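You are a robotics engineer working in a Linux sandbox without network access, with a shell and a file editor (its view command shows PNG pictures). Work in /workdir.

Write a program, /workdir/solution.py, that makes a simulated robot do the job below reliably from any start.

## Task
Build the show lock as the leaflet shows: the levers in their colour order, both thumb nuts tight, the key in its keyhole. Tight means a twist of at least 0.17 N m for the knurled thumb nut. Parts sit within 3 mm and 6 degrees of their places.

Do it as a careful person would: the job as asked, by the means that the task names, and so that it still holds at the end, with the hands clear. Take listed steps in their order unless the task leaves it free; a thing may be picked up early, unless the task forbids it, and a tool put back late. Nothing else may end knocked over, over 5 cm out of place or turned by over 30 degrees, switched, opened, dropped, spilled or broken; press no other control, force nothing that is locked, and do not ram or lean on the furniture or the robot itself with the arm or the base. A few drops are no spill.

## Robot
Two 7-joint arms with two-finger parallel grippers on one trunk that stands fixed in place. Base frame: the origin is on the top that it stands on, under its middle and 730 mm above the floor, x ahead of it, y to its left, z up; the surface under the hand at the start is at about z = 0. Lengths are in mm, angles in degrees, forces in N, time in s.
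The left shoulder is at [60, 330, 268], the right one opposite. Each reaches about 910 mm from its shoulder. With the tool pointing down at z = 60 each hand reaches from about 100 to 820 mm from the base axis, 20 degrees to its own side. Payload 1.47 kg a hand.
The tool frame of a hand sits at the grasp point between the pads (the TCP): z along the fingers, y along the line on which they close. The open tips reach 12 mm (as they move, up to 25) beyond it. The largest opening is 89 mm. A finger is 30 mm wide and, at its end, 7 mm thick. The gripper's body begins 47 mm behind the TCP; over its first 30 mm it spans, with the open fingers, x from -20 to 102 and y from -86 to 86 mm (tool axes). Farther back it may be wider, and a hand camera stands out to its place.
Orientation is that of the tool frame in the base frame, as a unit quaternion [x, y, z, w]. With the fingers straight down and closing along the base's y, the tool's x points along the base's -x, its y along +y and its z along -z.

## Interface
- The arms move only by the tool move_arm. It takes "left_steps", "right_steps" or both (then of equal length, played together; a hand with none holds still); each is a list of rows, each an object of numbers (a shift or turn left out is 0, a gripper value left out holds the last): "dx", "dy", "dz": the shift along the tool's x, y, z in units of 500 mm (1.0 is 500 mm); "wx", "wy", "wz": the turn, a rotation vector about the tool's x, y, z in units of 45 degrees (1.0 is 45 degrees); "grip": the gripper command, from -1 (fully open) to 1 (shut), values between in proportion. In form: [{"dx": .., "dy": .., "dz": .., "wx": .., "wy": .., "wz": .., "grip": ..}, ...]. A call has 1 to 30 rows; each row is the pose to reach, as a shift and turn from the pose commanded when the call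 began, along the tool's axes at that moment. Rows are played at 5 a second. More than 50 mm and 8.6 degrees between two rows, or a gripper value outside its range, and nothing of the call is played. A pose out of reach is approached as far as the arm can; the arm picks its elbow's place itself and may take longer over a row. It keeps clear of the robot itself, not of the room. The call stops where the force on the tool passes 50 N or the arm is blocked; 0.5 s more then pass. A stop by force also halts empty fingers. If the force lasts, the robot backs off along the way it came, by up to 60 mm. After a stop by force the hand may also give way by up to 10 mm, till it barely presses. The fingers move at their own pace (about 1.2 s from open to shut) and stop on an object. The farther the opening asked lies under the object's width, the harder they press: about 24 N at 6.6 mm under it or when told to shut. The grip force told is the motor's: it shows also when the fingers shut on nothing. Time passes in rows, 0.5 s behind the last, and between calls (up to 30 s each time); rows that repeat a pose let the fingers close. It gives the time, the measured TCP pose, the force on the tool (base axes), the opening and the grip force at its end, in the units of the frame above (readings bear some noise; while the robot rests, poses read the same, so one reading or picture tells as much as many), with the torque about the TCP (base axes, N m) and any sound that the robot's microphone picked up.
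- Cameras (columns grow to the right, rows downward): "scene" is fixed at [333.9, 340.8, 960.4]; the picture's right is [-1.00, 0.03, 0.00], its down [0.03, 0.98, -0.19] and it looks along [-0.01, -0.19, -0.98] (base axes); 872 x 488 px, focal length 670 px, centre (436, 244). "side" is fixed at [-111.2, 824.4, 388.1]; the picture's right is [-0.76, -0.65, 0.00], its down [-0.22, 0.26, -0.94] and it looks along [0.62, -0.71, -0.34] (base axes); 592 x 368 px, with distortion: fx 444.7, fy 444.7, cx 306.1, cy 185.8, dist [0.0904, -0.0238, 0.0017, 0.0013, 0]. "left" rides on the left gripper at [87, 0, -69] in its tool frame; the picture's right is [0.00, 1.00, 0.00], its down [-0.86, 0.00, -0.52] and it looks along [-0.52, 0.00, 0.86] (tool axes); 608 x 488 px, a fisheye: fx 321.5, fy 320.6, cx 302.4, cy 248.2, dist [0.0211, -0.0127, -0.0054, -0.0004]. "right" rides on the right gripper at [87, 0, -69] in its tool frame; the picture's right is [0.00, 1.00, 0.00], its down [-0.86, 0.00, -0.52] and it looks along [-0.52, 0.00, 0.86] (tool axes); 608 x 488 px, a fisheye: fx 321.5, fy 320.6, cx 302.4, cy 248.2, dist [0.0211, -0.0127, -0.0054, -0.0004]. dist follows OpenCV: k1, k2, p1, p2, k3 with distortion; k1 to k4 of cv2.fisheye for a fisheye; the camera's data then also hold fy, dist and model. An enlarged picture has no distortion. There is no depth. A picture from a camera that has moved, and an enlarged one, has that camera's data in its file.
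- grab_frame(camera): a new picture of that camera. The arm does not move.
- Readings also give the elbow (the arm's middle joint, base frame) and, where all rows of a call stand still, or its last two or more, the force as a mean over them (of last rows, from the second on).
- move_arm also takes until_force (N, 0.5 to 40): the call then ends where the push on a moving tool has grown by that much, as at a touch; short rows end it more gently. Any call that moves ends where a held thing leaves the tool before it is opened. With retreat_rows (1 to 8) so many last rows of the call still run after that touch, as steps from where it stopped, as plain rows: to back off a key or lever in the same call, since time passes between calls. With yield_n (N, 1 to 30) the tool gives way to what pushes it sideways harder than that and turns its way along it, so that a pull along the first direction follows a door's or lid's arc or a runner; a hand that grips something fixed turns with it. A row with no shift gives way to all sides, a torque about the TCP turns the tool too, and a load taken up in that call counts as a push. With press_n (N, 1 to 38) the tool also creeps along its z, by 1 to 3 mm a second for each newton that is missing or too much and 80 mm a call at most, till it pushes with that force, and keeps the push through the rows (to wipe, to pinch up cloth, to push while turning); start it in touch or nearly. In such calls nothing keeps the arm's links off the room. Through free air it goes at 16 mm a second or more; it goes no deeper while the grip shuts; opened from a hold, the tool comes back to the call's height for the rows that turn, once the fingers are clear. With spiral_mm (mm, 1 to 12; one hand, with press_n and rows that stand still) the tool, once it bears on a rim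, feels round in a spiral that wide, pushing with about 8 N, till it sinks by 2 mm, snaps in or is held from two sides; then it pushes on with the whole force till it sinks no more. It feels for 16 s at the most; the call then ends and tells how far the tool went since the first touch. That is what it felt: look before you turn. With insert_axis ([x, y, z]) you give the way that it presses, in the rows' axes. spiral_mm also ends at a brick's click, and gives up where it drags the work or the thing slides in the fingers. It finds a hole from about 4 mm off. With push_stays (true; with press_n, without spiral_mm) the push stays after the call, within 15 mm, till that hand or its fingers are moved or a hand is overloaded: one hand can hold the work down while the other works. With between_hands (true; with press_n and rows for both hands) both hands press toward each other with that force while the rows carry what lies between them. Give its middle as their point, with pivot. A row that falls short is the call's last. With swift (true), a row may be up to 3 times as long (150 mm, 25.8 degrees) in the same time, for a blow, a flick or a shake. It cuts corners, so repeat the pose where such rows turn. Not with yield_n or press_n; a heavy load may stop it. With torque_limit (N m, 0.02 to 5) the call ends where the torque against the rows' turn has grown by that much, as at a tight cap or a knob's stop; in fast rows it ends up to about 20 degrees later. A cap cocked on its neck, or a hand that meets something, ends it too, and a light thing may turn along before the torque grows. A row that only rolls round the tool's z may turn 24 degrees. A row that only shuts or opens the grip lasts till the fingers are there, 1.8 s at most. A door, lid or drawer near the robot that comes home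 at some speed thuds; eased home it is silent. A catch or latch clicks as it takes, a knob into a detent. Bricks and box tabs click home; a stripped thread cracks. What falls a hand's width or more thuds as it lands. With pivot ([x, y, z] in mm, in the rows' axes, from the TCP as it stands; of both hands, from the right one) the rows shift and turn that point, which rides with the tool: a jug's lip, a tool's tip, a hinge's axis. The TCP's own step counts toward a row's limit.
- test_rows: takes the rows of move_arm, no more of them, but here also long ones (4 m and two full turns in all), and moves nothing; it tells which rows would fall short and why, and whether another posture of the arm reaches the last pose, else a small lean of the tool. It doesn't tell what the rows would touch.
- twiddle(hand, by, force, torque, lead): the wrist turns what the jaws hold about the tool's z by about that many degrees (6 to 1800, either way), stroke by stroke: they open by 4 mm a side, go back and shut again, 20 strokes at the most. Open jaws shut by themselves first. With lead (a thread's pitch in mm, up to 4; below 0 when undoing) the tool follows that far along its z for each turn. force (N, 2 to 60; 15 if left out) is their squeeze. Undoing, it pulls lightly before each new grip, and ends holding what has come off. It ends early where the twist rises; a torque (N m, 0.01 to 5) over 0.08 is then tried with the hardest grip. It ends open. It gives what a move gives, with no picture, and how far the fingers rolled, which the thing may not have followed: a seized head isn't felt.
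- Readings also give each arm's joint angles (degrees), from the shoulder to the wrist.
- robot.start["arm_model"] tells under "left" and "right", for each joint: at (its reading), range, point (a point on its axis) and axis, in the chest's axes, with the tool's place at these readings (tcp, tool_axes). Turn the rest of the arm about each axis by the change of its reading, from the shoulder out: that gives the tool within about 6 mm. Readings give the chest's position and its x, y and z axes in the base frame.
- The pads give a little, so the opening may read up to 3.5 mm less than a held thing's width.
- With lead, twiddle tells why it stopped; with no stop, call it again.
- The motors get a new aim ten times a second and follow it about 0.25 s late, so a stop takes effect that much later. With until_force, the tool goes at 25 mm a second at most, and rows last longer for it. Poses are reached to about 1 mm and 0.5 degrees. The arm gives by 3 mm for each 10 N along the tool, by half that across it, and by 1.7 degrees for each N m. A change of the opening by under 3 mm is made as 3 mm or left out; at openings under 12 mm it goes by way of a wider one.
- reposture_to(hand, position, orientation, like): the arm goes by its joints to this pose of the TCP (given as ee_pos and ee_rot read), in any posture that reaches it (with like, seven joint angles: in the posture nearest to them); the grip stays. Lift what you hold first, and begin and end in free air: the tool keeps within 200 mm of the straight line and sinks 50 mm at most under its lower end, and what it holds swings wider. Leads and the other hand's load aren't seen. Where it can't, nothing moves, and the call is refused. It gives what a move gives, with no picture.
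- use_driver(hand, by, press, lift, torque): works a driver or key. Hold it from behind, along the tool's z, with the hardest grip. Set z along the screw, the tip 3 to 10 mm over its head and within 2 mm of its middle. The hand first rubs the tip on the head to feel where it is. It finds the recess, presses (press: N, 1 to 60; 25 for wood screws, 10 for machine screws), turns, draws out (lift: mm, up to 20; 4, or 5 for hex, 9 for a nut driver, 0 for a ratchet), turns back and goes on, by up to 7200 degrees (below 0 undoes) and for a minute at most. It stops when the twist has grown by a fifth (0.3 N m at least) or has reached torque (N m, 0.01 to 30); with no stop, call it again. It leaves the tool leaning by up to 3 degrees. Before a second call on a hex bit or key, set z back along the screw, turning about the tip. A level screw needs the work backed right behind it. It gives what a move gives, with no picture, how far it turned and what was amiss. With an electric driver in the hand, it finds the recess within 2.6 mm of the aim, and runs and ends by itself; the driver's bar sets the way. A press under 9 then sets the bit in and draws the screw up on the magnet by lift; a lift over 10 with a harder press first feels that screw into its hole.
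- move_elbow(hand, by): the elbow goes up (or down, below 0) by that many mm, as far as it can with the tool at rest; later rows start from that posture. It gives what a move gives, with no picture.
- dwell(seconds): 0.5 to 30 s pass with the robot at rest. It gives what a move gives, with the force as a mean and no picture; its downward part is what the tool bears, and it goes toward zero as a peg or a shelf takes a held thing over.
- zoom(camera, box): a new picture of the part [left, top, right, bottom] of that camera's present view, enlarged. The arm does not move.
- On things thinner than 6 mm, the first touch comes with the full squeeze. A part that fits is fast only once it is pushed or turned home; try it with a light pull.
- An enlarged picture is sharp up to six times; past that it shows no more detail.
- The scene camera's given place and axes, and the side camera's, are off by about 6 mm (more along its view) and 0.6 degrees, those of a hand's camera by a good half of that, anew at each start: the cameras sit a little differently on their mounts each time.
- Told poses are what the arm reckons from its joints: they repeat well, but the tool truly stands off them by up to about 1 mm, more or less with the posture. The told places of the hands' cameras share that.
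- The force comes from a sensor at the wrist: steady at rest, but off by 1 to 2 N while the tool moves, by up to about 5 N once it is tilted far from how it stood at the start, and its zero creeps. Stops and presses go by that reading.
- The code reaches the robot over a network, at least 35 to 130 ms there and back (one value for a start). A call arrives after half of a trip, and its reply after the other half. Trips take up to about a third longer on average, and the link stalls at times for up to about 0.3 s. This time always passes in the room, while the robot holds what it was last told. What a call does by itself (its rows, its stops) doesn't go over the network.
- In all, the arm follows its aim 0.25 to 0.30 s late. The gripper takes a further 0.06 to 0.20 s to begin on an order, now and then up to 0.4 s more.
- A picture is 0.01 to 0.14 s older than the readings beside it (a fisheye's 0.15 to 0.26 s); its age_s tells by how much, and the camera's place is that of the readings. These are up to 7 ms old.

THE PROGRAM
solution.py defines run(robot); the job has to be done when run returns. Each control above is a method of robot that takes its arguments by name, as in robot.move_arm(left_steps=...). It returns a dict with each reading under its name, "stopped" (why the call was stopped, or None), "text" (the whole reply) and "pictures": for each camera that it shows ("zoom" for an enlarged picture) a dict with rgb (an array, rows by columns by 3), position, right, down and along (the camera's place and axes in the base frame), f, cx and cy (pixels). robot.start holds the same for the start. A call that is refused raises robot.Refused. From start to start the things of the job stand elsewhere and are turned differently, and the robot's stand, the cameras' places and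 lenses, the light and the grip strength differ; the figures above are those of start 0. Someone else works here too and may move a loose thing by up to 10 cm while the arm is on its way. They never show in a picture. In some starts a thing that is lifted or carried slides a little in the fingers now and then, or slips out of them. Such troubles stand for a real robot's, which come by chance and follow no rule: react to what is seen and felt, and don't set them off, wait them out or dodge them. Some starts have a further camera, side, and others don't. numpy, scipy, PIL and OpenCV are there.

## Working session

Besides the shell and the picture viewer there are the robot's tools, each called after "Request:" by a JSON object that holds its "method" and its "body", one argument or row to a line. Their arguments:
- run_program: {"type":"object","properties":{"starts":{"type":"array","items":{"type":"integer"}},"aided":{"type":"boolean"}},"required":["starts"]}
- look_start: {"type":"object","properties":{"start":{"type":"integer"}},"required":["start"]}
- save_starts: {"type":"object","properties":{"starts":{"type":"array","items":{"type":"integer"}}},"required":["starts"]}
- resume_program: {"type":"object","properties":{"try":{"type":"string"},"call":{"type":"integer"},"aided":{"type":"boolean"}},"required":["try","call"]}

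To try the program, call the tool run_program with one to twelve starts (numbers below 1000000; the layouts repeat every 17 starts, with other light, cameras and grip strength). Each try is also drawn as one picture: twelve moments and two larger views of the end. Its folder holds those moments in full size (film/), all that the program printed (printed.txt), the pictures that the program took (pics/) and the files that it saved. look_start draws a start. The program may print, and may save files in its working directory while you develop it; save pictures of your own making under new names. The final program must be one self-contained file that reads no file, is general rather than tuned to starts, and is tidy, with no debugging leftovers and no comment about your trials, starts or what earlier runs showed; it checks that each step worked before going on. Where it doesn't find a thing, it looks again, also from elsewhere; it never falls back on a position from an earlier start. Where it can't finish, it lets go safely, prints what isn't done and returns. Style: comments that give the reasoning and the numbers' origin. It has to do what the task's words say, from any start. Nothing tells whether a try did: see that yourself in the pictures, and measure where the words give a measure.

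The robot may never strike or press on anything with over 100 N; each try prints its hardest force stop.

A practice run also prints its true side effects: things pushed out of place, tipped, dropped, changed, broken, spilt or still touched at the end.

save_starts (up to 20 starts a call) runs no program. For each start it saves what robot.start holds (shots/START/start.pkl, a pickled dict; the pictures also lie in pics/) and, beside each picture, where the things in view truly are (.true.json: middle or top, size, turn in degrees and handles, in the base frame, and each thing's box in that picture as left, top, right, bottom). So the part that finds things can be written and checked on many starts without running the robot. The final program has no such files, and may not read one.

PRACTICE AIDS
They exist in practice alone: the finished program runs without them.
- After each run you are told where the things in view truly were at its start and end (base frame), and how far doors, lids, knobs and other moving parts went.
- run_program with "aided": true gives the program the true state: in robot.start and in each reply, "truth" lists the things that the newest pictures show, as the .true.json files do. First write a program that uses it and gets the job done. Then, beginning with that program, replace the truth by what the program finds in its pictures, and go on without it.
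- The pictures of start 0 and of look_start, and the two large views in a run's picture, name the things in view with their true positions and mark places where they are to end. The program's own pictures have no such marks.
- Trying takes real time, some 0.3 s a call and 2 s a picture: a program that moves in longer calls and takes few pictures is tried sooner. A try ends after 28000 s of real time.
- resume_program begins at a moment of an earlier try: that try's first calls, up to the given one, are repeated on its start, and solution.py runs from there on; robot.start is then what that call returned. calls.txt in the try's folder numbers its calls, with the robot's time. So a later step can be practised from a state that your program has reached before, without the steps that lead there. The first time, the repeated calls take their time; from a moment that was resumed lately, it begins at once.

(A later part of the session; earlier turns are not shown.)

```bash
cd /workdir && cat src/60_bench.py src/65_plan.py
```

```text
# ---------------------------------------------------------------------------------------
# Finding things
# ---------------------------------------------------------------------------------------

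# Spots that the left camera looks down on, with the wrist's twist. The first six cover the
# table; the others show it again from other sides.
LOOKOUTS = [(300, 180, 135), (270, 400, 135), (470, 370, 135), (470, 140, 135), (430, -70, 90),
            (250, -40, 135), (250, 130, -120), (350, -120, -90), (430, 120, -120),
            (420, 330, -120), (290, 340, -120), (330, 230, 90)]
SURE = 0.68    # wrong shapes and wrong turns score under 0.6, right ones over 0.75
LIKELY = 0.55  # enough for a thing that is expected just there


class Bench:
    """Knows where everything is, and looks again when it does not."""

    def __init__(self, robot):
        readings = dict(robot.start)
        self.left, self.right = Arm(robot, "left", readings), Arm(robot, "right", readings)
        self.active = self.right
        self.case = Part("case", CASE, "black", (7000, 19000))
        self.block = Part("key's block", BLOCK, "wood", (1200, 3800))
        self.parts = parts_in_order()
        self.key = self.parts[-1]
        self.ribs = {}
        self.held = None    # the grip on the part in the active hand
        self.ending = None  # how that part is to go in
        self.case_lost = False
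        self.current, self.done = self.case, []
        # The arms' feet, and the camera's post between them.
        self.map = TableMap([(self.left.shoulder[:2], 64), (self.right.shoulder[:2], 64),
                             ((0, 0), 52)])

    # --- what is known

    def where(self, part):
        return self.case.pose @ part.pose if part.seated else part.pose

    def things(self, but=None):
        """Shapes and poses of all that is known."""
        return [(p.shape, self.where(p)) for p in [self.case, self.block, *self.parts]
                if p is not but and p.pose is not None]

    def hiders(self, but=None):
        """Those that hide what is behind them; the cover is clear."""
        return [(shape, T) for shape, T in self.things(but) if shape is not COVER]

    def ribs_and_things(self, but):
        return self.things(but) + [(RIB, T) for T in self.ribs.values()]

    def note(self, part, T):
        if part.flips and T[2, 2] < -0.5:
            T = T @ pose(z=2 * part.shape.centre[2], pitch=180)
        part.pose, part.last_seen = T, apply(T, part.shape.centre)
        if part.shape is LEVER and abs(T[2, 3] - 18) < 1 and lean_of(T) < 2:
            self.ribs[part] = raised(T, -T[2, 3])

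    # --- the arms

    def park(self, arm):
        twist = np.clip(arm.polar(arm.pose)[3], -130, 130)
        arm.travel(arm.from_polar([55 if arm is self.left else -25, 400, 330, twist, 0, 0, 0]))

    def use(self, arm):
        """One arm works at a time; the other waits off to its side."""
        if arm is not self.active:
            self.park(self.active)
            self.active = arm
        if not self.held:
            arm.unwind()
        if not arm.calibrated and self.case.pose is not None:
            self.calibrate(arm)

    def calibrate(self, arm):
        """Finds the camera's true place: only from there does the case seem to keep still."""
        told, seen = [], []
        # Were the case always in mid-picture, its turn could not be told from the camera's.
        for twist, dx, dy in ((140, 50, 0), (70, 0, 50), (0, 50, -50), (-70, 0, -50), (-140, 50, 50)):
            spots = [(self.case.pose[:3, 3] + [side * dx, side * dy, 30], 250, twist, tilt)
                     for tilt, side in ((-10, 1), (-10, -1), (-28, 1), (10, -1))]
            if any(arm.aim(*spot) for spot in spots):
                view = arm.look_closely(apply(self.case.pose, CASE.corners), 14)
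                start = search(CASE, view, [self.case.pose @ pose(yaw=a) for a in (-2, 0, 2)], 20)[0]
                found = self.fit_case(view.nearer_and_farther(CASE, start, range(-14, 15, 2)), view,
                                      (20, 20, 20, 2, 2, 5))
                if found.score > SURE:
                    told.append(view.told)
                    seen.append(inv(view.pose) @ found.pose)

        def misfit(v):
            # A degree counts as 2 mm. The last terms: the case stands on the table, and the
            # camera is within some 4 mm and 0.4 degrees of its told place.
            fix, case = step(v[:6]), self.case.pose @ step(v[6:])
            return np.concatenate([between(case, T @ fix @ S) * [1, 1, 1, 2, 2, 2]
                                   for T, S in zip(told, seen)]
                                  + [[0.3 * case[2, 3]], 0.04 * v[:3], 0.4 * v[3:6]])

        while len(told) >= 3:
            solved = least_squares(misfit, np.zeros(12))
            errors = np.abs(solved.fun[:6 * len(told)])
            if errors.max() < 1.2:
                arm.fix, arm.calibrated = step(solved.x[:6]), True
                return self.note(self.case, self.case.pose @ step(solved.x[6:]))
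            del told[errors.argmax() // 6], seen[errors.argmax() // 6]
        raise self.lose_case(f"the {arm.side} camera could not be calibrated on the case")

    # --- searching

    def scan(self, arm, wanted):
        """Looks for the wanted things, upright, from where the arm is."""
        view = arm.look()
        if arm.calibrated:
            self.map.add(view)
        for part in wanted:
            for spot in patches(view, part):
                taken = any(np.linalg.norm(apply(T, shape.centre)[:2] - spot[:2]) < 14
                            for shape, T in self.things() if shape not in (CASE, COVER))
                if part.pose is None and not taken:
                    close = arm.look_closely(spot[None], 1.25 * part.shape.radius + 10)
                    found = recognise(part, close, spot)
                    if found.score > SURE:
                        self.note(part, found.pose)

    def tour(self, lookouts):
        """Takes the left camera over one spot after another."""
        for x, y, twist in lookouts:
            self.use(self.left)
            if self.left.aim(np.array([x, y, 0.0]), 380, twist, -28):
                yield

    def look_round(self, point, distance, tilts=(-20, 0, -35)):
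        """Takes the camera to one side of the point after another."""
        arm = self.active
        for twist in sorted((130, 45, -45, -130), key=lambda t: abs(t - arm.polar(arm.pose)[3])):
            if any(arm.aim(point, distance, twist, tilt) for tilt in tilts):
                yield

    def survey(self, wanted, at_least):
        for n, _ in enumerate(self.tour(LOOKOUTS), 1):
            self.scan(self.left, [p for p in wanted if p.pose is None])
            if n >= at_least and all(p.pose is not None for p in wanted):
                break
        for shape, T in self.things():
            self.map.explain(shape, T)

    def find(self, part):
        """Looks for a thing that is not where it was: first about there, then everywhere."""
        if part is self.key and part.last_seen is None:
            return self.find_key()
        last = np.r_[LOOKOUTS[0][:2], 0] if part.last_seen is None else part.last_seen * [1, 1, 0]
        lookouts = sorted(LOOKOUTS, key=lambda spot: np.linalg.norm(spot[:2] - last[:2]))
        part.pose = None
        for n, _ in enumerate(chain(self.look_round(last, 300), self.tour(lookouts))):
            if self.hunt(part, last, thorough=n > 0):
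                return
        raise Trouble(f"the {part.name} is nowhere to be seen")

    def hunt(self, part, last, thorough):
        """Looks for a part that may have fallen, from where the arm is."""
        arm, known, guesses = self.active, self.ribs_and_things(part), []
        lookalikes = [(p.shape, self.where(p)) for p in self.parts
                      if p.colour == part.colour and p.pose is not None]
        spots = patches(arm.look(), part, lookalikes, fallen=True)
        spots = sorted(spots, key=lambda spot: np.linalg.norm(spot - last))[:3]
        if part.shape is COVER:
            # Over the case, its black knob does not stand out.
            spots.append(raised(self.case.pose, RIM)[:3, 3])
        for spot in spots:
            view = arm.look_closely(spot[None], 1.6 * part.shape.radius + 14)
            found = recognise_fallen(part, view, spot, known, level=True)
            if found.score < SURE + 0.1 and thorough and np.linalg.norm(spot - last) < 200:
                found = max(found, recognise_fallen(part, view, spot, known, level=False),
                            key=lambda f: f.score)
            if found.score > LIKELY:
                guesses.append((found, view))
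            if found.score > SURE + 0.1:
                break
        return any(self.confirm(part, found.pose, view)
                   for found, view in sorted(guesses, key=lambda guess: -guess[0].score))

    def confirm(self, part, T, first):
        """One picture tells the ray on which a part lies, a second from aside how far along."""
        arm, shape, centre = self.active, part.shape, apply(T, part.shape.centre)
        starts = first.nearer_and_farther(shape, T, range(-24, 25, 3))
        for _ in self.look_round(centre, 200, (-5, -20)):
            if angle(apply(arm.pose @ arm.mount, [0, 0, 0]) - centre, first.eye - centre) > 20:
                second = arm.look_closely(np.vstack([apply(U, shape.corners) for U in starts]), 5)
                T, score = best_fit(shape.whole, starts, [first, second], [9] * 6, 2.5,
                                    self.hiders(part))
                if score > SURE:
                    self.note(part, shape.settled(T))
                    return True
        return False

    def lose_case(self, why):
        self.case_lost = True
        return Trouble(why)

    def find_case(self):
        """With parts in it the case's colour is no guide, but it cannot have gone far."""
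        arm, (x, y), yaw = self.active, self.case.pose[:2, 3], yaw_of(self.case.pose)
        freedom = 9, 9, 5, 0.5, 0.5, 5
        for _ in self.look_round(np.array([x, y, 0]), 380):
            view, starts = arm.look(), []
            for dx, dy in product((-75, 0, 75), repeat=2):
                poses = [pose(x + dx, y + dy, 0, yaw + a) for a in np.arange(-80, 81, 2.5)]
                starts += search(CASE, view, poses, 40, 2)
            rough = max((self.fit_case([T], view, freedom) for T in starts), key=lambda f: f.score)
            view = arm.look_closely(apply(rough.pose, CASE.corners), 14)
            found = self.fit_case(view.nearer_and_farther(CASE, rough.pose, range(-8, 9, 2)), view,
                                  freedom)
            if found.score > SURE:
                self.case_lost = False
                return self.note(self.case, found.pose)
        raise Trouble("the case is nowhere to be seen")

    def find_key(self):
        if self.block.pose is None:
            self.find(self.block)
        for _ in self.look_round(apply(self.block.pose, KEY.centre), 230):
            if self.look_at_key(self.active):
                return
        # Either the block has been moved, or the key has; the next search is for that.
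        if self.look_at_loose(self.active, self.block):
            self.key.last_seen = self.block.last_seen
        else:
            self.block.pose = None
        raise Trouble("the key is not where it should be")

    # --- measuring

    def look_at_key(self, arm):
        """Measures the key in its block, which shows its turn better than it does itself."""
        corners = np.vstack([BLOCK.corners, apply(KEY_IN_BLOCK, KEY.corners)])
        view = arm.look_closely(apply(self.block.pose, corners), 8)
        if not self.measure_loose(self.block, view):
            return False
        T = self.block.pose @ KEY_IN_BLOCK
        found = fit(view.model(KEY, T), T, [view], (1, 1, 1, 2, 2, 5), 2.5, self.hiders(self.key))
        if found.score > LIKELY:
            self.key.pose = T
        return found.score > LIKELY

    def look_at_loose(self, arm, part):
        """Measures a loose part from close by; False if it has gone."""
        if part is self.key and part.last_seen is None:
            return self.look_at_key(arm)
        return self.measure_loose(part, arm.look_closely(apply(part.pose, part.shape.corners), 10))

    def measure_loose(self, part, view):
        T, shape = part.pose, view.model(part.shape, part.pose)
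        middle = pose(*apply(T, shape.centre))
        turned = [middle @ pose(yaw=a) @ inv(middle) @ T for a in (-3, 0, 3)]
        found = best_fit(shape, [T] + search(shape, view, turned, 8, 2), [view],
                         lying_freedom(part.shape), 2.5, self.hiders(part))
        if found.score > LIKELY + 0.05:
            self.note(part, found.pose)
        return found.score > LIKELY + 0.05

    def fit_case(self, starts, view, freedom, held=()):
        # The cover's own edges would be taken for those of the walls below it.
        contents = [(p.shape, starts[0] @ p.pose) for p in self.parts if p.seated]
        return best_fit(CASE, starts, [view], freedom, 2, contents + list(held))

    def look_at_case(self, arm, held=()):
        """Measures the case with this arm's camera, from where the arm is."""
        view, freedom = arm.look(), (3, 3, 0.15, 0.1, 0.1, 2)
        T = pose(*self.case.pose[:2, 3], 0, yaw_of(self.case.pose))
        found = self.fit_case([T], view, freedom, held)
        if found.score < SURE:
            starts = search(CASE, view, [T @ pose(yaw=a) for a in range(-8, 9, 2)], 15, 3)
            found = self.fit_case([found.pose] + starts, view, freedom, held)
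        if found.score < LIKELY:
            raise self.lose_case("the case is not where it was")
        self.note(self.case, found.pose)

    def look_at_seated(self, arm, part):
        """The part's pose in the case, or None if it is not about where it is expected."""
        T = self.where(part)
        view = arm.look_closely(apply(T, part.shape.corners), 8)
        shape = view.model(part.shape, T)
        # A nut can only be higher or lower on its stud; the others were felt to be down.
        freedom = {NUT: (0.3, 0.3, 4, 0.5, 0.5, 1), KEY: (1, 1, 1, 3, 3, 3)}.get(
            part.shape, (2, 2, 0.5, 0.5, 0.5, 3))
        options = [view], freedom, 2, self.hiders(part)
        found = fit(shape, T, *options)
        if found.score < SURE:
            starts = search(shape, view, [T @ pose(yaw=a) for a in range(-12, 13, 3)], 8, 3)
            found = best_fit(shape, [found.pose] + starts, *options)
        return inv(self.case.pose) @ found.pose if found.score > LIKELY else None

    def look_at_held(self, arm, part, grip, lifted=True):
        """The grip as it really is; the pads fix three of its six freedoms.

        One picture hardly tells x from z. Before the lift z is known, as the part still lies
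        there; after it, what changes is that the part sinks or swings.
        """
        T = arm.pose @ inv(grip.pose)
        view = arm.look_closely(apply(T, part.shape.corners), 7)
        shape, pads = view.model(part.shape, T), grip.pose @ pose(z=tip_reach(grip.width) - 6)
        spin = 6 if part.shape.radius < 20 or part.shape is COVER else 0.7
        freedom = (0.2, 0.4, 2, 0.5, 1.5, spin) if lifted else (2, 0.5, 0.3, 0.7, 0.5, spin)
        options = dict(others=self.hiders(part), axes=pads)
        found = fit(shape, T, [view], freedom, 2, **options)
        if found.score < SURE or np.abs(between(T @ pads, found.pose @ pads))[:3].max() > 1.5:
            slid = [T @ pads @ pose(x, 0, z, pitch=pitch) @ inv(pads)
                    for x, z, pitch in product((-3, 0, 3), (0, 3, 6), (-20, -10, 0, 10, 20))]
            other = best_fit(shape, slid, [view], (1, 0.5, 5, 0.5, 8, spin), **options)
            found = other if other.score > found.score + 0.08 else found
        if found.score < 0.45:
            raise Trouble(f"the {part.name} is not in the fingers as it should be")
        return grip._replace(pose=inv(found.pose) @ arm.pose)


# ---------------------------------------------------------------------------------------
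# Planning: which arm, which grip, and by way of which place
# ---------------------------------------------------------------------------------------

LATCH_OUT = 13.0  # the latch goes in this far out, so that the fingers stay outside the wall
SLACK = 10.0      # the fingers come down this much wider than the part
SNUG = 5.0        # and this much in the case, where there is no more room

Plan = namedtuple("Plan", "cost arm grip target")


def hover(T):
    """Where the hand waits and looks: 115 mm off, partly above and partly behind."""
    return raised(T @ pose(z=-69), 46)


def lift(part, T):
    """The way up with a part, slowly off its rest; the key has to leave its block as well."""
    return raised(T, 12), raised(T, 46 if part.shape is KEY else 13), hover(T)


def pushing(grip, out):
    """The shut fingers, leaning as in that grip, with their edge this far from the latch's nose."""
    # The nose, at y = -6, meets the middle of one finger, 16 mm above its tip.
    return downward(51 + out, -2.5, 20, 0, 180 - lean_of(grip.pose)) @ pose(-15, 0, 16 - tip_reach(0))


def release(part, grip):
    """The best attitude in which to let a held part go: cost, pose, and its pose at rest.

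    Best is to end upright, with little to topple and little to fall once the hand is down.
    """
    shape, hand = part.shape, apply(grip.pose, hand_points(grip.width + SNUG))
    attitudes = [np.eye(4)] + [pose(pitch=180)] * part.flips
    attitudes += [downward(0, 0, 0, 0, tilt) @ inv(grip.pose) for tilt in range(-80, 61, 5)]
    options = []
    for T in attitudes:
        if lean_of(T @ grip.pose) > 99:
            down = shape.settles(-T[2, :3])
            low = min(shape.lowest(T), apply(T, hand)[:, 2].min())
            cost = part.off_upright(down) / 3 + angle(-T[2, :3], down) / 8 + shape.lowest(T) - low
            T = pose(*-apply(T, shape.centre)[:2], -low) @ T
            options.append((cost, T, down))
    cost, T, down = min(options, key=lambda option: option[0])
    return cost, T, shape.laid(T, down)


class Planner(Bench):
    def near_seat(self, part, distance=6):
        centre = part.shape.centre
        return lean_of(part.pose) < 15 and distance > np.linalg.norm(
            apply(part.pose, centre) - apply(self.case.pose @ part.seat, centre))

    def endings(self, part):
        """Every way to put the part in that leaves the hand room."""
        # The grips are made to fit the inside of the case; only the key's lean over it.
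        room = self.map.room([(shape, T) for shape, T in self.things(part) if part is self.key
                              or np.linalg.norm((T - self.case.pose)[:2, 3]) > 70], 0)
        for arm, grip, turn in product((self.left, self.right), part.grips, part.turns):
            target = part.seat @ pose(LATCH_OUT * (part.shape is LATCH), yaw=turn)
            T = self.case.pose @ target @ grip.pose
            if room(apply(T, hand_points(grip.width))) >= 2:
                yield Plan(1.5 * arm.strain(T) + grip.penalty + 4 * part.failures(T), arm, grip, target)

    def pick_cost(self, part):
        """Returns a function: how awkward is it for this arm to take the part with this grip?"""
        # Unknown things on the mat are up to 45 mm high; round a part on a rest, it is the rest.
        low = part.shape.lowest(part.pose)
        room = self.map.room(self.ribs_and_things(part), 45 if low < 5 else low - 2)

        def cost(arm, grip):
            T = part.pose @ grip.pose
            if lean_of(T) < 122 or abs(T[2, 1]) > 0.55:
                return np.inf
            points = hand_points(grip.width + self.opening(part))
            margin = room(np.vstack([apply(T, points), apply(T @ pose(z=-40), points)]))
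            if self.near_seat(part) and lean_of(grip.pose) > 179:
                # It can be taken out the way it was put in, but not along with the one below it.
                margin = 16 if apply(T, points)[:, 2].min() > low else -1
            return (arm.strain(T) + 8 * part.failures(T) + 3 * (arm is not self.active)
                    + ((16 - margin) / 3 if margin >= 0 else np.inf))
        return cost

    def opening(self, part):
        in_case = np.abs(apply(inv(self.case.pose) @ part.pose, part.shape.centre)[:2]) < (64, 46)
        return SNUG if in_case.all() else SLACK

    def can_work(self, arm, part, T):
        """The robot keeps clear of its own left foot, so toward that a few mm must be to spare."""
        toward = np.r_[5 * unit(self.left.shoulder[:2] - T[:2, 3]), 0]
        return arm.reaches(hover(T), T, pose(*toward) @ T, *lift(part, T))

    def first_in_reach(self, part, plans, tool_poses):
        """The cheapest plan whose poses its arm can reach, with as few changes of arm as may be."""
        plans, tested = sorted((p for p in plans if p.cost < np.inf), key=lambda p: p.cost), {}
        for arm in dict.fromkeys(p.arm for p in plans):
            self.use(arm)
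            for plan in [p for p in plans if p.arm is arm][:80]:
                for T in tool_poses(plan):
                    key = arm.side, (np.round(T, 2) + 0.0).tobytes()
                    if key not in tested:
                        tested[key] = self.can_work(arm, part, T)
                    if not tested[key]:
                        break
                else:
                    return plan
        return None

    def plan(self, part):
        """How to take the part; the plan has no target if the part has to be moved first."""
        def at_part(plan):
            return [part.pose @ plan.grip.pose]

        def at_case(plan):
            push = [part.seat @ pushing(plan.grip, LATCH_OUT + 5)] * (part.shape is LATCH)
            return [self.case.pose @ T for T in [plan.target @ plan.grip.pose] + push]

        cost, endings = self.pick_cost(part), list(self.endings(part))
        direct = [p._replace(cost=p.cost + cost(p.arm, p.grip)) for p in endings]
        self.ending = self.first_in_reach(part, direct, lambda plan: at_part(plan) + at_case(plan))
        if self.ending:
            return self.ending
        self.ending = self.first_in_reach(part, endings, at_case)
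        if not self.ending:
            raise Trouble(f"no arm can reach the place of the {part.name}")
        moves = []
        for grip in chain(part.pinch_grips(), part.turners):
            costs = [cost(arm, grip) for arm in (self.left, self.right)]
            if min(costs) < np.inf:
                extra = grip.penalty + release(part, grip)[0]
                moves += [Plan(c + extra, arm, grip, None) for c, arm in zip(costs, (self.left, self.right))]
        plan = self.first_in_reach(part, moves, at_part)
        if not plan:
            raise Trouble(f"no arm can get at the {part.name}")
        return plan

    def free_place(self, arm, part):
        """Where on the mat this arm can let the part go, and how the part will lie there."""
        room, grip, then = self.map.room(self.ribs_and_things(part), 45), self.held, self.ending
        _, T, resting = release(part, grip)
        tool, next_tool = T @ grip.pose, resting @ then.grip.pose
        points = [apply(U, part.shape.points[::6]) * [1, 1, 0] for U in (T, resting)]
        points.append(apply(tool, hand_points(grip.width + SLACK)))
        upright = lean_of(resting) < 10
        if upright:
            points.append(apply(next_tool, hand_points(then.grip.width + SLACK)))
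        points, options = np.vstack(points).clip((-np.inf, -np.inf, 0)), []
        for x, y in product(range(160, 460, 20), range(-140, 500, 20)):
            if room(np.array([[x, y, 0]])) == 16 and self.map.on_mat(np.array([[x, y + 90, 0]])):
                for place in (pose(x, y, 0, yaw) for yaw in range(0, 360, 30)):
                    margin = room(apply(place, points))
                    if margin >= 4:
                        cost = arm.strain(place @ tool) + (16 - margin) / 8
                        cost += then.arm.strain(place @ next_tool if upright else place @ tool)
                        options.append((cost + np.linalg.norm((place - arm.pose)[:2, 3]) / 300, place))
        for _, place in sorted(options, key=lambda option: option[0])[:40]:
            if arm.reaches(hover(place @ tool), place @ tool):
                return place @ T, place @ resting
        raise Trouble(f"there is no free place for the {part.name}")
```

```bash
cd /workdir && cat src/70_build.py; cat dev/debug.py dev/offline.py dev/env.py dev/edit.py
```

```text
# ---------------------------------------------------------------------------------------
# Building
# ---------------------------------------------------------------------------------------

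TWIST = 0.25  # N m; asked for is 0.17, and the wrist's reading errs a little
ATTEMPTS = 12


def misplacement(part, T):
    """How far (mm, degrees) a pose in the case is from the part's place."""
    centre = part.shape.centre
    spin = wrap(yaw_of(T) - yaw_of(part.seat), part.period) if part.period else 0
    return np.linalg.norm(apply(T, centre) - apply(part.seat, centre)), np.hypot(spin, lean_of(T))


def in_place(part, T):
    """The task allows 3 mm and 6 degrees; a quarter of that is left for errors of measuring."""
    distance, turn = misplacement(part, T)
    return distance < 2.25 and turn < 4.5


class Builder(Planner):
    # --- handling

    def check_grip(self, arm, part, grip):
        # The pads give, so the opening may read up to 3.5 mm less than the width.
        if not max(grip.width - 4.5, 1) < arm.gap < grip.width + 2.5:
            raise Trouble(f"the fingers do not hold the {part.name} as they should")

    def reach_down(self, arm, part, T):
        arm.move(T @ pose(z=-50))
        if arm.feel(T @ pose(z=-6), stride=5) > 3:
            raise Trouble(f"the fingers met something above the {part.name}")
        arm.settle(T)

    def take(self, arm, part, grip):
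        """Picks the part up; False if it has moved, so that the plan no longer holds."""
        planned = part.pose
        arm.set_gap(grip.width + self.opening(part))
        arm.travel(hover(planned @ grip.pose))
        arm.rest()
        if not self.look_at_loose(arm, part):
            part.pose = None
            return False
        T = part.pose @ grip.pose
        if np.abs(between(planned, part.pose)).max() > 12 or not self.can_work(arm, part, T):
            return False
        part.failed.append(T)
        self.reach_down(arm, part, T)
        low = part.shape.lowest(part.pose)
        if low < 2 and apply(T, hand_points(grip.width))[:, 2].min() < low + 0.5:
            # A thin part leaves no margin for the arm's own error, so the tips feel for the table.
            arm.feel(raised(arm.pose, -1.5), force=3, stride=0.7)
        arm.set_gap(0)
        held = grip._replace(pose=inv(part.pose) @ arm.pose)
        self.check_grip(arm, part, held)
        self.held = self.look_at_held(arm, part, held, lifted=False)
        part.failed.pop()
        part.pose, part.last_seen = None, apply(part.pose, part.shape.centre)
        off, up, away = lift(part, arm.pose)
        arm.run(arm.line(off, 6) + arm.line(up, start=off) + arm.line(away, start=up))
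        self.check_grip(arm, part, self.held)
        return True

    def withdraw(self, arm):
        clear = arm.pose @ pose(z=-30)
        arm.run(arm.line(clear, 10) + arm.line(hover(arm.pose), start=clear))

    def let_go(self, arm, part):
        # The key's bow is 26 mm wide, and must not catch should it turn.
        arm.set_gap(34 if part is self.key else self.held.width + SNUG)
        self.held = None
        self.withdraw(arm)

    def put_down(self, arm, part):
        T, resting = self.free_place(arm, part)
        tool = T @ self.held.pose
        arm.travel(hover(tool))
        arm.move(raised(tool, 30))
        arm.feel(raised(tool, -1.5), stride=3)
        self.note(part, resting)
        self.let_go(arm, part)

    def measure(self, arm, part, slack):
        """Measures part and case from one spot, so that the camera's errors cancel.

        Low in the case less of the part shows, so there a change within slack counts as none.
        """
        arm.rest()
        self.check_grip(arm, part, self.held)
        seen, corners = self.look_at_held(arm, part, self.held), part.shape.corners
        if np.abs(apply(self.held.pose @ inv(seen.pose), corners) - corners).max() > slack:
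            self.held = seen
        slide = between(self.ending.grip.pose, self.held.pose)
        if part is not self.key and (np.abs(slide[[0, 2]]).max() > 4.5 or abs(slide[4]) > 8):
            raise Trouble(f"the {part.name} has slid too far in the fingers")
        self.look_at_case(arm, [(part.shape, arm.pose @ inv(self.held.pose))])

    def insert(self, arm, part, target):
        """Lowers the held part into the case until it is down at its place."""
        def tool(height):
            return self.case.pose @ raised(target, height) @ self.held.pose

        def height():
            return (arm.pose - tool(0))[2, 3]

        above = part.entry - target[2, 3]
        arm.travel(tool(max(above + 45, CARRY - 20 - tool(0)[2, 3])))
        self.measure(arm, part, 0)
        arm.move(tool(above + 15))
        arm.feel(tool(above), stride=4)
        # Fingers that reach below a lever must stop short of the next; it drops the rest.
        end = max(-1.5, 0.5 - apply(self.held.pose, hand_points(self.held.width))[:, 2].min())
        down = max(0, end) + part.snag / 2 + 0.3
        if part.shape is NUT:
            # It slips 5 mm onto its stud before the thread begins.
            end, down = STUD_TOP - 8 - target[2, 3], STUD_TOP - 2 - target[2, 3]
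        # Bevels need a firmer push, but that would turn a long part in the fingers.
        push = 10 if part.shape.radius < 25 else 4
        part.failed.append(tool(0))
        # The camera looks along the tool's x, and so judges that direction worst.
        for attempt, (dx, dy) in enumerate(((0, 0), (0, 0), (1, 0), (-1, 0), (0, 1), (0, -1))):
            self.measure(arm, part, 0.3 if attempt else 1.0)
            arm.settle(pose(*tool(0)[:3, :2] @ (dx, dy)) @ tool(above))
            for force in (4, push, push):
                before = height()
                arm.feel(raised(arm.pose, end - before), force)
                if not end + 2.5 < height() < before - 0.5:
                    break
            if height() < down:
                part.failed.pop()
                return self.check_grip(arm, part, self.held)
            arm.move(raised(arm.pose, above - height()), 8)
        raise Trouble(f"the {part.name} does not go in")

    def push_latch(self, arm, part):
        """Slides the latch home with the edge of the shut fingers."""
        start, home = (self.case.pose @ part.seat @ pushing(self.ending.grip, out)
                       for out in (LATCH_OUT + 5, 0))
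        arm.set_gap(0)
        arm.travel(hover(start))
        self.reach_down(arm, part, start)
        arm.feel(home, force=8)
        part.pose = part.seat
        arm.move(start, 10)
        self.withdraw(arm)

    def tighten(self, arm, part):
        """Runs the nut down its stud, some six turns, until the wrist feels the twist."""
        if not self.held:
            T = self.where(part) @ self.ending.grip.pose
            arm.set_gap(self.ending.grip.width + SLACK)
            arm.travel(hover(T))
            self.reach_down(arm, part, T)
        # From here on the nut must not be lifted, as the case would come along.
        self.held = None
        for _ in range(6):
            stopped = arm.call("twiddle", hand=arm.side, by=1800, force=15, torque=TWIST,
                               lead=1.0)["stopped"]
            if stopped:
                break
        if "torque asked" not in (stopped or ""):
            raise Trouble(f"the nut did not get tight ({stopped})")
        self.withdraw(arm)

    # --- the steps of the leaflet

    def bring(self, part):
        """Takes the part into the case, or at least to a better place on the table."""
        if part.pose is None:
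            self.find(part)
            T = inv(self.case.pose) @ part.pose
            if in_place(part, T) or part.shape in (LATCH, NUT) and self.near_seat(part, 16):
                # It has slipped from the fingers right into its place.
                part.pose, part.seated = T, True
                return self.use(self.ending.arm)
        _, arm, grip, target = self.plan(part)
        self.use(arm)
        if not self.take(arm, part, grip):
            return
        if target is None:
            return self.put_down(arm, part)
        self.insert(arm, part, target)
        part.pose, part.seated = target, True
        if part.shape is not NUT:
            self.let_go(arm, part)

    def inspect(self, part):
        """Where the part is in the case, if it can be seen. Bad news has to be seen twice."""
        arm, seen = self.active, None
        arm.rest()
        for _ in chain([None], self.look_round(apply(self.where(part), part.shape.centre), 200)):
            self.look_at_case(arm)
            found = self.look_at_seated(arm, part)
            if found is not None and (in_place(part, found) or seen is not None):
                return found
            seen = seen if found is None else found
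        return seen

    def install(self, part):
        """One attempt at a part; True once it is seen to be in its place."""
        if not part.seated:
            self.bring(part)
        if not part.seated:
            return False
        if part.shape is LATCH:
            self.push_latch(self.active, part)
        if part.shape is NUT:
            self.tighten(self.active, part)
        seen = self.inspect(part)
        if seen is None:
            part.last_seen = apply(self.where(part), part.shape.centre)
            part.pose, part.seated = None, False
            raise Trouble(f"the {part.name} is not to be seen at its place")
        part.pose = seen
        if in_place(part, seen):
            return True
        if part.shape not in (LATCH, NUT):
            self.note(part, self.where(part))
            part.seated = False
        raise Trouble(f"the {part.name} is off its place")

    def back_off(self, part):
        """Gets the hand up, whatever has happened. It only opens if that drops nothing."""
        arm = self.active
        arm.call("dwell", seconds=1.0)
        if self.held and arm.gap < 1:
            part.last_seen = apply(arm.pose @ inv(self.held.pose), part.shape.centre)
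            self.held, part.pose, part.seated = None, None, False
        if not self.held and arm.readings[arm.side + "_grip_force"] > 1:
            arm.set_gap(arm.gap + SNUG)
        # Close to the robot's own body, a leaning hand may only get out along its fingers.
        for back in (0, 40):
            if arm.pose[2, 3] < CARRY - 20:
                T = arm.pose @ pose(z=-back)
                arm.play(arm.line(T, 15) + arm.line(raised(T, CARRY - T[2, 3]), 15, T))

    def recover(self, part):
        """Ends with the case found and the hands empty."""
        self.back_off(part)
        if self.case_lost:
            self.find_case()
        if self.held:
            self.put_down(self.active, part)

    def persist(self, action, part):
        """Tries until the action succeeds, starting afresh after any trouble."""
        self.current, troubled = part, False
        for _ in range(ATTEMPTS):
            try:
                if troubled:
                    self.recover(part)
                troubled = False
                if action(part):
                    return
            except Trouble as trouble:
                print(f"Another attempt is needed: {trouble}.")
                troubled = True
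        raise Trouble(f"{ATTEMPTS} attempts at the {part.name} have failed")

    def get_bearings(self, case):
        if case.pose is None:
            self.survey([case], 1)
        if case.pose is None:
            raise Trouble("the case is nowhere to be seen")
        self.use(self.left)
        self.survey([self.block, *self.parts[:-1]], 6)
        return True

    def assemble(self):
        for part in self.parts:
            if part not in self.done:
                self.persist(self.install, part)
                self.done.append(part)

    def stand_down(self):
        """Sets down whatever is still held, if need be just where it is, and clears the hands."""
        arm = self.active
        with suppress(Trouble):
            self.recover(self.current)
        with suppress(Trouble):
            if self.held:
                arm.feel(raised(arm.pose, -arm.pose[2, 3]), stride=5)
                self.let_go(arm, self.current)
        with suppress(Trouble):
            self.park(self.active)


def run(robot):
    builder = Builder(robot)
    try:
        builder.persist(builder.get_bearings, builder.case)
        builder.assemble()
        print("The lock is built.")
    except Trouble as trouble:
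        missing = ", ".join(part.name for part in builder.parts if part not in builder.done)
        print(f"Giving up: {trouble}. Not done: {missing}.")
    builder.stand_down()


# ======================= DEBUG (never in the final file) =======================
import pickle, time, traceback, sys, zlib, base64
from PIL import Image
_T0=time.time(); _N=[0]; _LOG=open('log.txt','w'); _NOW=[0.0]
def log(*a):
    print(f'[{_NOW[0]:.0f}s c{_N[0]}]',*a,file=_LOG,flush=True)
_NAMES={v:k for k,v in list(globals().items()) if isinstance(v,Shape)}
def _name(s): return _NAMES.get(s) or [n+'w' for k,n in _NAMES.items() if vars(k).get('whole') is s][0]
def _p(T): return f'({T[0,3]:.1f},{T[1,3]:.1f},{T[2,3]:.1f} y{yaw_of(T):.1f} l{lean_of(T):.1f})' if T is not None else 'None'
def _overlay(v,shape,T,others,tag):
    im=v.picture['rgb'].copy(); m=v.shows(shape,T,others)
    for u in v.project(apply(T,shape.points[m])):
        if 1<u[0]<im.shape[1]-1 and 0<u[1]<im.shape[0]: im[int(u[1]),int(u[0])-1:int(u[0])+1]=(255,0,255)
    cv2.putText(im,tag,(4,16),0,.55,(255,255,0),1); Image.fromarray(im).save(f'o{_N[0]:04d}_{tag.split()[0]}.jpg',quality=88)
_depth=[0]
_fit,_best_fit,_recognise,_recognise_fallen=fit,best_fit,recognise,recognise_fallen
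def _report(shape,f,views,others):
    view=views[-1]
    if _depth[0]==0:
        log('  fit',_name(shape),f'{f.score:.2f}',_p(f.pose)); _overlay(view,shape,f.pose,others,f'{_name(shape)} {f.score:.2f}')
def fit(shape,T,view,freedom,reach=2.5,others=(),**k):
    f=_fit(shape,T,view,freedom,reach,others,**k); _report(shape,f,view,others); return f
def best_fit(shape,starts,view,freedom,reach=2.5,others=(),**k):
    _depth[0]+=1; f=_best_fit(shape,starts,view,freedom,reach,others,**k); _depth[0]-=1; _report(shape,f,view,others); return f
def recognise(part,view,spot,*a):
    _depth[0]+=1; f=_recognise(part,view,spot,*a); _depth[0]-=1
    log('  recognise',part.name,np.round(spot),f'{f.score:.2f}',_p(f.pose))
    return f
def recognise_fallen(part,view,spot,known,level):
    _depth[0]+=1; f=_recognise_fallen(part,view,spot,known,level); _depth[0]-=1
    log('fallen?',part.name,np.round(spot),level,f'{f.score:.2f}',_p(f.pose)); _overlay(view,part.shape.whole,f.pose,(),f'fallen{int(level)} {f.score:.2f}')
    return f
class _Robot:
    def __init__(s,r): s.r=r; s.start=r.start; s.Refused=r.Refused
    def __getattr__(s,name):
        def call(**k):
            try: rep=getattr(s.r,name)(**k)
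            except s.r.Refused as e: log('  REFUSED',name,e); raise
            _N[0]+=1; _NOW[0]=rep.get('time_s',_NOW[0])
            if name=='test_rows':
                if 'every row is in reach' not in rep['text']: log('  test:',rep['text'][:110].replace('\n',' '))
            elif name not in('grab_frame','zoom','dwell','move_arm') or rep.get('stopped') or 'heard' in rep['text'] or 'sound' in rep['text']:
                side='left' if 'left_steps' in k or k.get('hand')=='left' else 'right'
                extra=[l for l in rep['text'].split('\n') if not l.startswith(('left_','right_','time_s','chest','left joints','right joints'))]
                extra=' '.join(extra).replace("the force on the tool changed by as much as was asked; the commanded pose now lies on the row's","TOUCH")
                log('  ',name,{a:b for a,b in k.items() if 'steps' not in a},'|',extra[:330],rep.get(side+'_ee_pos'),'F',rep.get(side+'_wrist_force'),'M',rep.get(side+'_torque'),'gap',rep.get(side+'_finger_gap'))
            return rep
        return call
def _wrap(cls,name,show):
    f=getattr(cls,name)
    def g(self,*a,**k):
        try: r=f(self,*a,**k)
        except Trouble as e:
            if not getattr(e,'logged',0): e.logged=1; log(name,'TROUBLE',e)
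            raise
        t=show(self,a,r)
        if t: log(name,t)
        return r
    setattr(cls,name,g)
_wrap(Bench,'calibrate',lambda s,a,r:f'{a[0].side} fix {np.round(between(np.eye(4),a[0].fix),2)} case {_p(s.case.pose)}')
_wrap(Bench,'look_at_held',lambda s,a,r:f'{a[1].name} change {np.round(between(r.pose,a[2].pose),2)} gap {a[0].gap}')
_wrap(Planner,'plan',lambda s,a,r:f'=== {a[0].name} {_p(a[0].pose)} {r.arm.side} cost {r.cost:.1f} pick {np.round(r.arm.polar(a[0].pose@r.grip.pose))} '+(f'RELAY w{r.grip.width}' if r.target is None else f'place {np.round(r.arm.polar(s.case.pose@r.target@r.grip.pose)[:4])}'))
_wrap(Planner,'free_place',lambda s,a,r:_p(r[0])+_p(r[1]))
_wrap(Builder,'inspect',lambda s,a,r:f'>>> {a[0].name} '+('None' if r is None else f'{np.round(misplacement(a[0],r),1)} {np.round(between(a[0].seat,r),1)}'))
_wrap(Builder,'install',lambda s,a,r:None)
_wrap(Bench,'find',lambda s,a,r:f'{a[0].name} {_p(a[0].pose)}')
_wrap(Bench,'confirm',lambda s,a,r:f'{a[0].name} {r} {_p(a[0].pose)}')
_wrap(Bench,'find_case',lambda s,a,r:_p(s.case.pose))
_wrap(Builder,'recover',lambda s,a,r:'done')
_wrap(Arm,'feel',lambda s,a,r:f'left {r:.2f} off {np.round(between(s.pose,a[0]),2)} F {s.readings[s.side+"_wrist_force"]}')
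_wrap(Arm,'travel',lambda s,a,r:f'{s.side} {np.round(s.polar(s.pose)[:4])} J {np.round(s.joints)} elbow {np.round(s.readings[s.side+"_elbow"])}')
_wrap(Arm,'settle',lambda s,a,r:f'{np.round(between(s.pose,a[0]),2)}')
def _all(s): return [s.case,s.block,*s.parts]
def _state(s):
    arms={a.side:{k:v for k,v in vars(a).items() if k not in('robot','readings')} for a in (s.left,s.right)}
    arms={a:{**d,'lens':{**d['lens'],'rgb':np.zeros_like(d['lens']['rgb'])}} for a,d in arms.items()}
    return dict(arms=arms,readings={k:v for k,v in s.left.readings.items() if k.startswith(('left_','right_'))},
        parts=[(p.pose,p.seated,p.last_seen) for p in _all(s)],ribs={_all(s).index(p):T for p,T in s.ribs.items()},
        map={k:v for k,v in vars(s.map).items() if k!='grid'},active=s.active.side,done=[s.parts.index(p) for p in s.done],failed=[p.failed for p in s.parts])
def restore(robot,st):
    class R: start=None
    b=Builder.__new__(Builder); rd=st['readings']; init=Arm.__init__
    def fake(a,r,side,readings): vars(a).update(st['arms'][side]); a.robot=robot; a.readings=rd
    Arm.__init__=fake; R.start={}; b.__init__(R); Arm.__init__=init
    b.active=getattr(b,st['active'])
    for p,(T,sd,ls) in zip(_all(b),st['parts']): p.pose,p.seated,p.last_seen=T,sd,ls
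    b.ribs={_all(b)[i]:T for i,T in st['ribs'].items()}; vars(b.map).update(st['map'])
    b.done=[b.parts[i] for i in st.get('done',[i for i,p in enumerate(b.parts) if p.seated])]
    return b
_install=Builder.install
def _inst(s,part):
    open(f'state_{_N[0]}_{part.name.split()[0]}.pkl','wb').write(zlib.compress(pickle.dumps(_state(s)))); return _install(s,part)
Builder.install=_inst
def resume(robot,blob,call):
    _N[0]=call; b=restore(robot,pickle.loads(zlib.decompress(base64.b64decode(blob)))); b.left.rest()
    return b
def _say(*a):
    log('PRINT',*a); __import__('builtins').print(f'[{_NOW[0]:.0f}s c{_N[0]}]',*a)
print=lambda *a,**k: __import__('builtins').print(*a,**k) if k else _say(*a)
_run=run
def run(robot):
    np.set_printoptions(suppress=True,linewidth=200)
    try: _run(_Robot(robot))
    except Exception: log(traceback.format_exc()); print(traceback.format_exc()[-300:])
    print('real',round(time.time()-_T0),'s, cpu',round(time.process_time()))
from env import *
import zlib,re
_src=open('/workdir/dev/debug.py').read()
exec(_src[_src.index('def _all(s)'):_src.index('_install=')],globals())
exec(_src[_src.index('def _p(T)'):_src.index('def _overlay')],globals())
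P=_p
def load(f,robot=None): return restore(robot,pickle.loads(zlib.decompress(open(f,'rb').read())))
def states(run): return sorted(glob.glob(f'/workdir/runs/{run}/state_*.pkl'),key=lambda f:int(f.split('_')[-2]))
def shots(run):
    d=f'/workdir/runs/{run}'; calls=[l.split() for l in open(d+'/calls.txt')]
    n=[int(c[0]) for c in calls if len(c)>3 and c[3] in('zoom','grab_frame')]
    files=[f for f in sorted(glob.glob(d+'/pics/*.png'),key=lambda f:int(f.split('/')[-1].split('_')[0])) if not f.split('/')[-1].startswith('000')]
    return dict(zip(n[-len(files):],files))
np.set_printoptions(suppress=True,linewidth=200,precision=2)
import sys,glob,json,pickle
sys.path.insert(0,'/workdir/dev')
for f in sorted(glob.glob('/workdir/src/*.py')): exec(compile(open(f).read(),f,'exec'))
from mont import mont
from PIL import Image
def pic(f):
    p=json.load(open(f.replace('.png','.json'))); p['rgb']=np.array(Image.open(f).convert('RGB'))
    for k in ('position','right','down','along'): p[k]=np.array(p[k],float)
    return p
def truth(s):
    T={}
    for f in glob.glob(f'/workdir/shots/{s%17}/pics/*.true.json'):
        for t in json.load(open(f))['things']: T[(t['name'],tuple(t['centre']))]=t
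    return list(T.values())
def overlay(v,things,scale=1,col=((255,0,255),(0,255,255),(255,255,0))):
    im=cv2.resize(v.picture['rgb'],None,fx=scale,fy=scale,interpolation=cv2.INTER_CUBIC)
    for k,(s,T) in enumerate(things):
        m=v.shows(s,T,[t for j,t in enumerate(things) if j!=k])
        for u in v.project(apply(T,s.points[m]))*scale:
            im[int(u[1]),int(u[0])]=col[k%3]; im[int(u[1]),int(u[0])-1]=col[k%3]
    return im
def sub(f,a,b,n=1):
    f='/workdir/'+f; s=open(f).read(); assert a in s,(f,a[:60]); open(f,'w').write(s.replace(a,b) if n==0 else s.replace(a,b,n))
def between(f,a,b,new):
    f='/workdir/'+f; s=open(f).read(); i=s.index(a); j=s.index(b,i) if b else len(s); open(f,'w').write(s[:i]+new+s[j:])
```

View /workdir/start0/pics/000_scene.png

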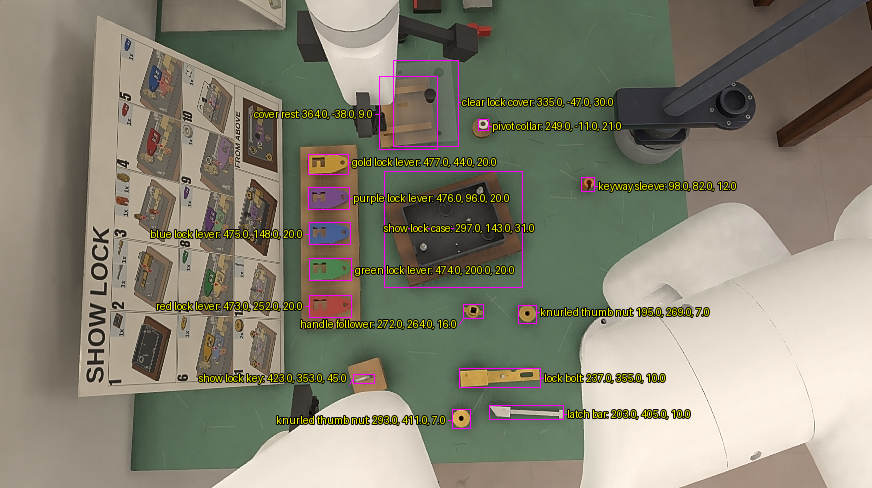

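```bash
cd /workdir && cat dev/p_reach.py | head -60; cat dev/t7.py; cat dev/t11.py; nproc; ls runs; du -sh runs
```

```text
import re,pickle
CASES={0:(297,143),1:(277,305),2:(327,168),3:(220,153),4:(267,154),5:(314,161),6:(318,158),7:(173,157),8:(276,131),9:(284,137),10:(216,118),11:(355,130),12:(277,167),13:(242,117),14:(349,191),15:(264,111),16:(347,174)}
def layout(robot):
    c=[t for t in robot.start['truth'] if 'lock case' in t['name']][0]; c=c.get('centre') or c.get('middle')
    return min(CASES,key=lambda k:np.hypot(CASES[k][0]-c[0],CASES[k][1]-c[1]))
def sweep(arm,beta,phi,tilt,z,gap):
    u=np.array([np.cos(np.radians(beta)),np.sin(np.radians(beta))]); base=np.array([60,330.])
    def at(r,zz=z): return downward(*(base+r*u),zz,beta+180+phi,tilt)@pose(z=5-tip_reach(gap))
    way=arm.way(at(230,z+60)); keep=np.unique(np.linspace(0,len(way)-1,10).round().astype(int))
    rs=np.linspace(230,60,18)
    try: t=arm.call('test_rows',**arm.rows([way[i] for i in keep]+[at(r) for r in rs]))['text']
    except Trouble as e: return None,'refused '+str(e)[:50],''
    m=re.search(r'\(row (\d+): (.*?); short by ([\d.]+) mm and ([\d.]+)',t)
    if not m: return 60,'ok',t
    k=int(m[1])-1-len(keep)
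    return (rs[k]+float(m[3]) if k>=0 else 999),m[2],t
def run(robot):
    b=Builder(robot); L=layout(robot); out=open('probe.txt','w')
    job={11:('left',33,33,55),13:('left',-47,33,55),16:('left',33,88,55),2:('right',-55,33,55),3:('right',-55,33,110),4:('right',-55,33,10),5:('right',-20,33,55),6:('right',-20,33,110),0:('right',-90,33,55)}[L]
    side,beta,gap,park=job; arm=getattr(b,side)
    if side=='left':
        b.park(b.right); arm.travel(arm.from_polar([beta,370,300,0,0,0,0]))
    else:
        b.left.travel(b.left.from_polar([park,400,430,0,0,0,0])); arm.travel(arm.from_polar([50,400,300,0,0,0,0]))
    arm.set_gap(gap)
    print(job,b.left.joints,b.right.joints,file=out)
    tilts=(-65,-55,-45,-35,-25,-15,0,15,25,35,42); texts=[]
    print('phi  ',*[f'{t:5d}' for t in tilts],file=out)
    for phi in range(-150,181,30):
        row=[]
        for tilt in tilts:
            r,why,t=sweep(arm,beta,phi,tilt,9,gap); texts.append((phi,tilt,r,t))
            row.append('  ref' if r is None else f'{r:4.0f}'+('b' if 'body' in why else 'o' if 'other' in why else 'j' if 'joint' in why else 's' if 'stretch' in why else ' '))
        print(f'{phi:5d}',*row,file=out,flush=True)
    pickle.dump(texts,open('texts.pkl','wb'))
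from offline import *
import time
b=load(states('014_start3')[0])
Arm.reaches=lambda s,*a:True
Bench.use=lambda s,a:None
def show(p,T):
    for k in range(4):
        b.note(p,T); t=time.time()
        try: r=b.plan(p)
        except Trouble as e: print('   ',p.name,P(T),e); return
        if r.target is not None: print('   ',p.name,P(p.pose),'direct',r.arm.side,r.arm.polar(p.pose@r.grip.pose).round(),r.arm.polar(b.case.pose@r.target@r.grip.pose).round()); return
        b.held=r.grip
        try: A,T=b.free_place(r.arm,p)
        except Trouble as e: print(e); return
        b.held=None
        print('   ',p.name,P(p.pose),r.arm.side,f'cost {r.cost:.1f} w{r.grip.width} pen{r.grip.penalty:.1f}',r.arm.polar(p.pose@r.grip.pose).round()[2:],'->',r.arm.polar(A@r.grip.pose).round()[2:],'drop %.1f'%p.shape.lowest(A),f'lean {lean_of(A):.0f}->{lean_of(T):.0f}',f'{time.time()-t:.1f}s')
n={p.name.split()[0]:p for p in b.parts}
print([(p.name,P(p.pose)) for p in b.parts[:4]+b.parts[11:]])
for k in ('latch','bolt','sleeve','follower'): n[k].pose=None
n['key'].last_seen=np.zeros(3)
for name,d in (('sleeve',(0,1,0)),('follower',(1,0,0)),('follower',(.9,.4,.16)),('follower',(0,0,1)),('nut',(0,0,1)),('nut',(1,0,0)),('latch',(0,1,0)),('latch',(0,-1,0)),('latch',(0,0,1)),('bolt',(0,1,0)),('bolt',(0,0,1)),('collar',(1,0,0)),('red',(0,0,1)),('red',(0,0,-1)),('key',(1,0,0)),('key',(-1,0,0))):
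    if len(sys.argv)>1 and name not in sys.argv: continue
    p=n[name]; old=p.pose; print(name,d); show(p,p.shape.laid(pose(300,330,0,30),p.shape.settles(np.array(d,float)))); p.pose=old
from offline import *
b=load(states(sys.argv[1])[-1])
p=[q for q in b.parts if q not in b.done][0]
print(p.name,P(p.pose),[ (q.name,P(q.pose)) for q in b.parts if q.name=='nut'])
cost=b.pick_cost(p)
room=b.map.room(b.ribs_and_things(p),45)
base=np.array([60,330]); toward=np.degrees(np.arctan2(*(base-p.pose[:2,3])[::-1]))
rows=[]
for g in p.pinch_grips():
    T=p.pose@g.pose; yaw=wrap(yaw_of(T)+180-toward); tilt=np.degrees(np.arcsin(T[2,0]))
    pts=hand_points(g.width+10); m=room(np.vstack([apply(T,pts),apply(T@pose(z=-40),pts)]))
    bad=[tuple(q.round()) for q in pts if room(apply(T,q)[None])<0][:2]
    if (abs(yaw)<31 and tilt<-10) or (abs(yaw)>150 and tilt>10): print(f'yaw {yaw:.0f} tilt {-tilt:.0f} pen {g.penalty:.1f} strain {b.left.strain(T):.1f} margin {m} cost {cost(b.left,g):.1f}',bad)
im=np.dstack([b.map.free*200]*3).astype(np.uint8); 
c=b.map.cells(p.pose[:3,3]); cv2.circle(im,tuple(int(v) for v in c),5,(255,0,0),1); c=b.map.cells(np.array([60,330.])); cv2.circle(im,tuple(int(v) for v in c),32,(0,255,0),1)
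Image.fromarray(im).save('/tmp/k.png')
2
002_start0
003_start0
004_start0
005_start0
006_start0
007_start1
007_start15
007_start6
007_start9
008_start18
008_start30
009_start11
010_start11
011_start11
012_start11
013_start11
013_start13
013_start16
014_start1
014_start14
014_start2
014_start3
014_start7
014_start8
015_start0
015_start1
015_start10
015_start12
015_start14
015_start2
015_start4
015_start5
015_start6
015_start7
015_start8
015_start9
016_start0
016_start11
016_start13
016_start16
016_start2
016_start3
016_start4
016_start5
016_start6
017_start11
1.8G	runs
```

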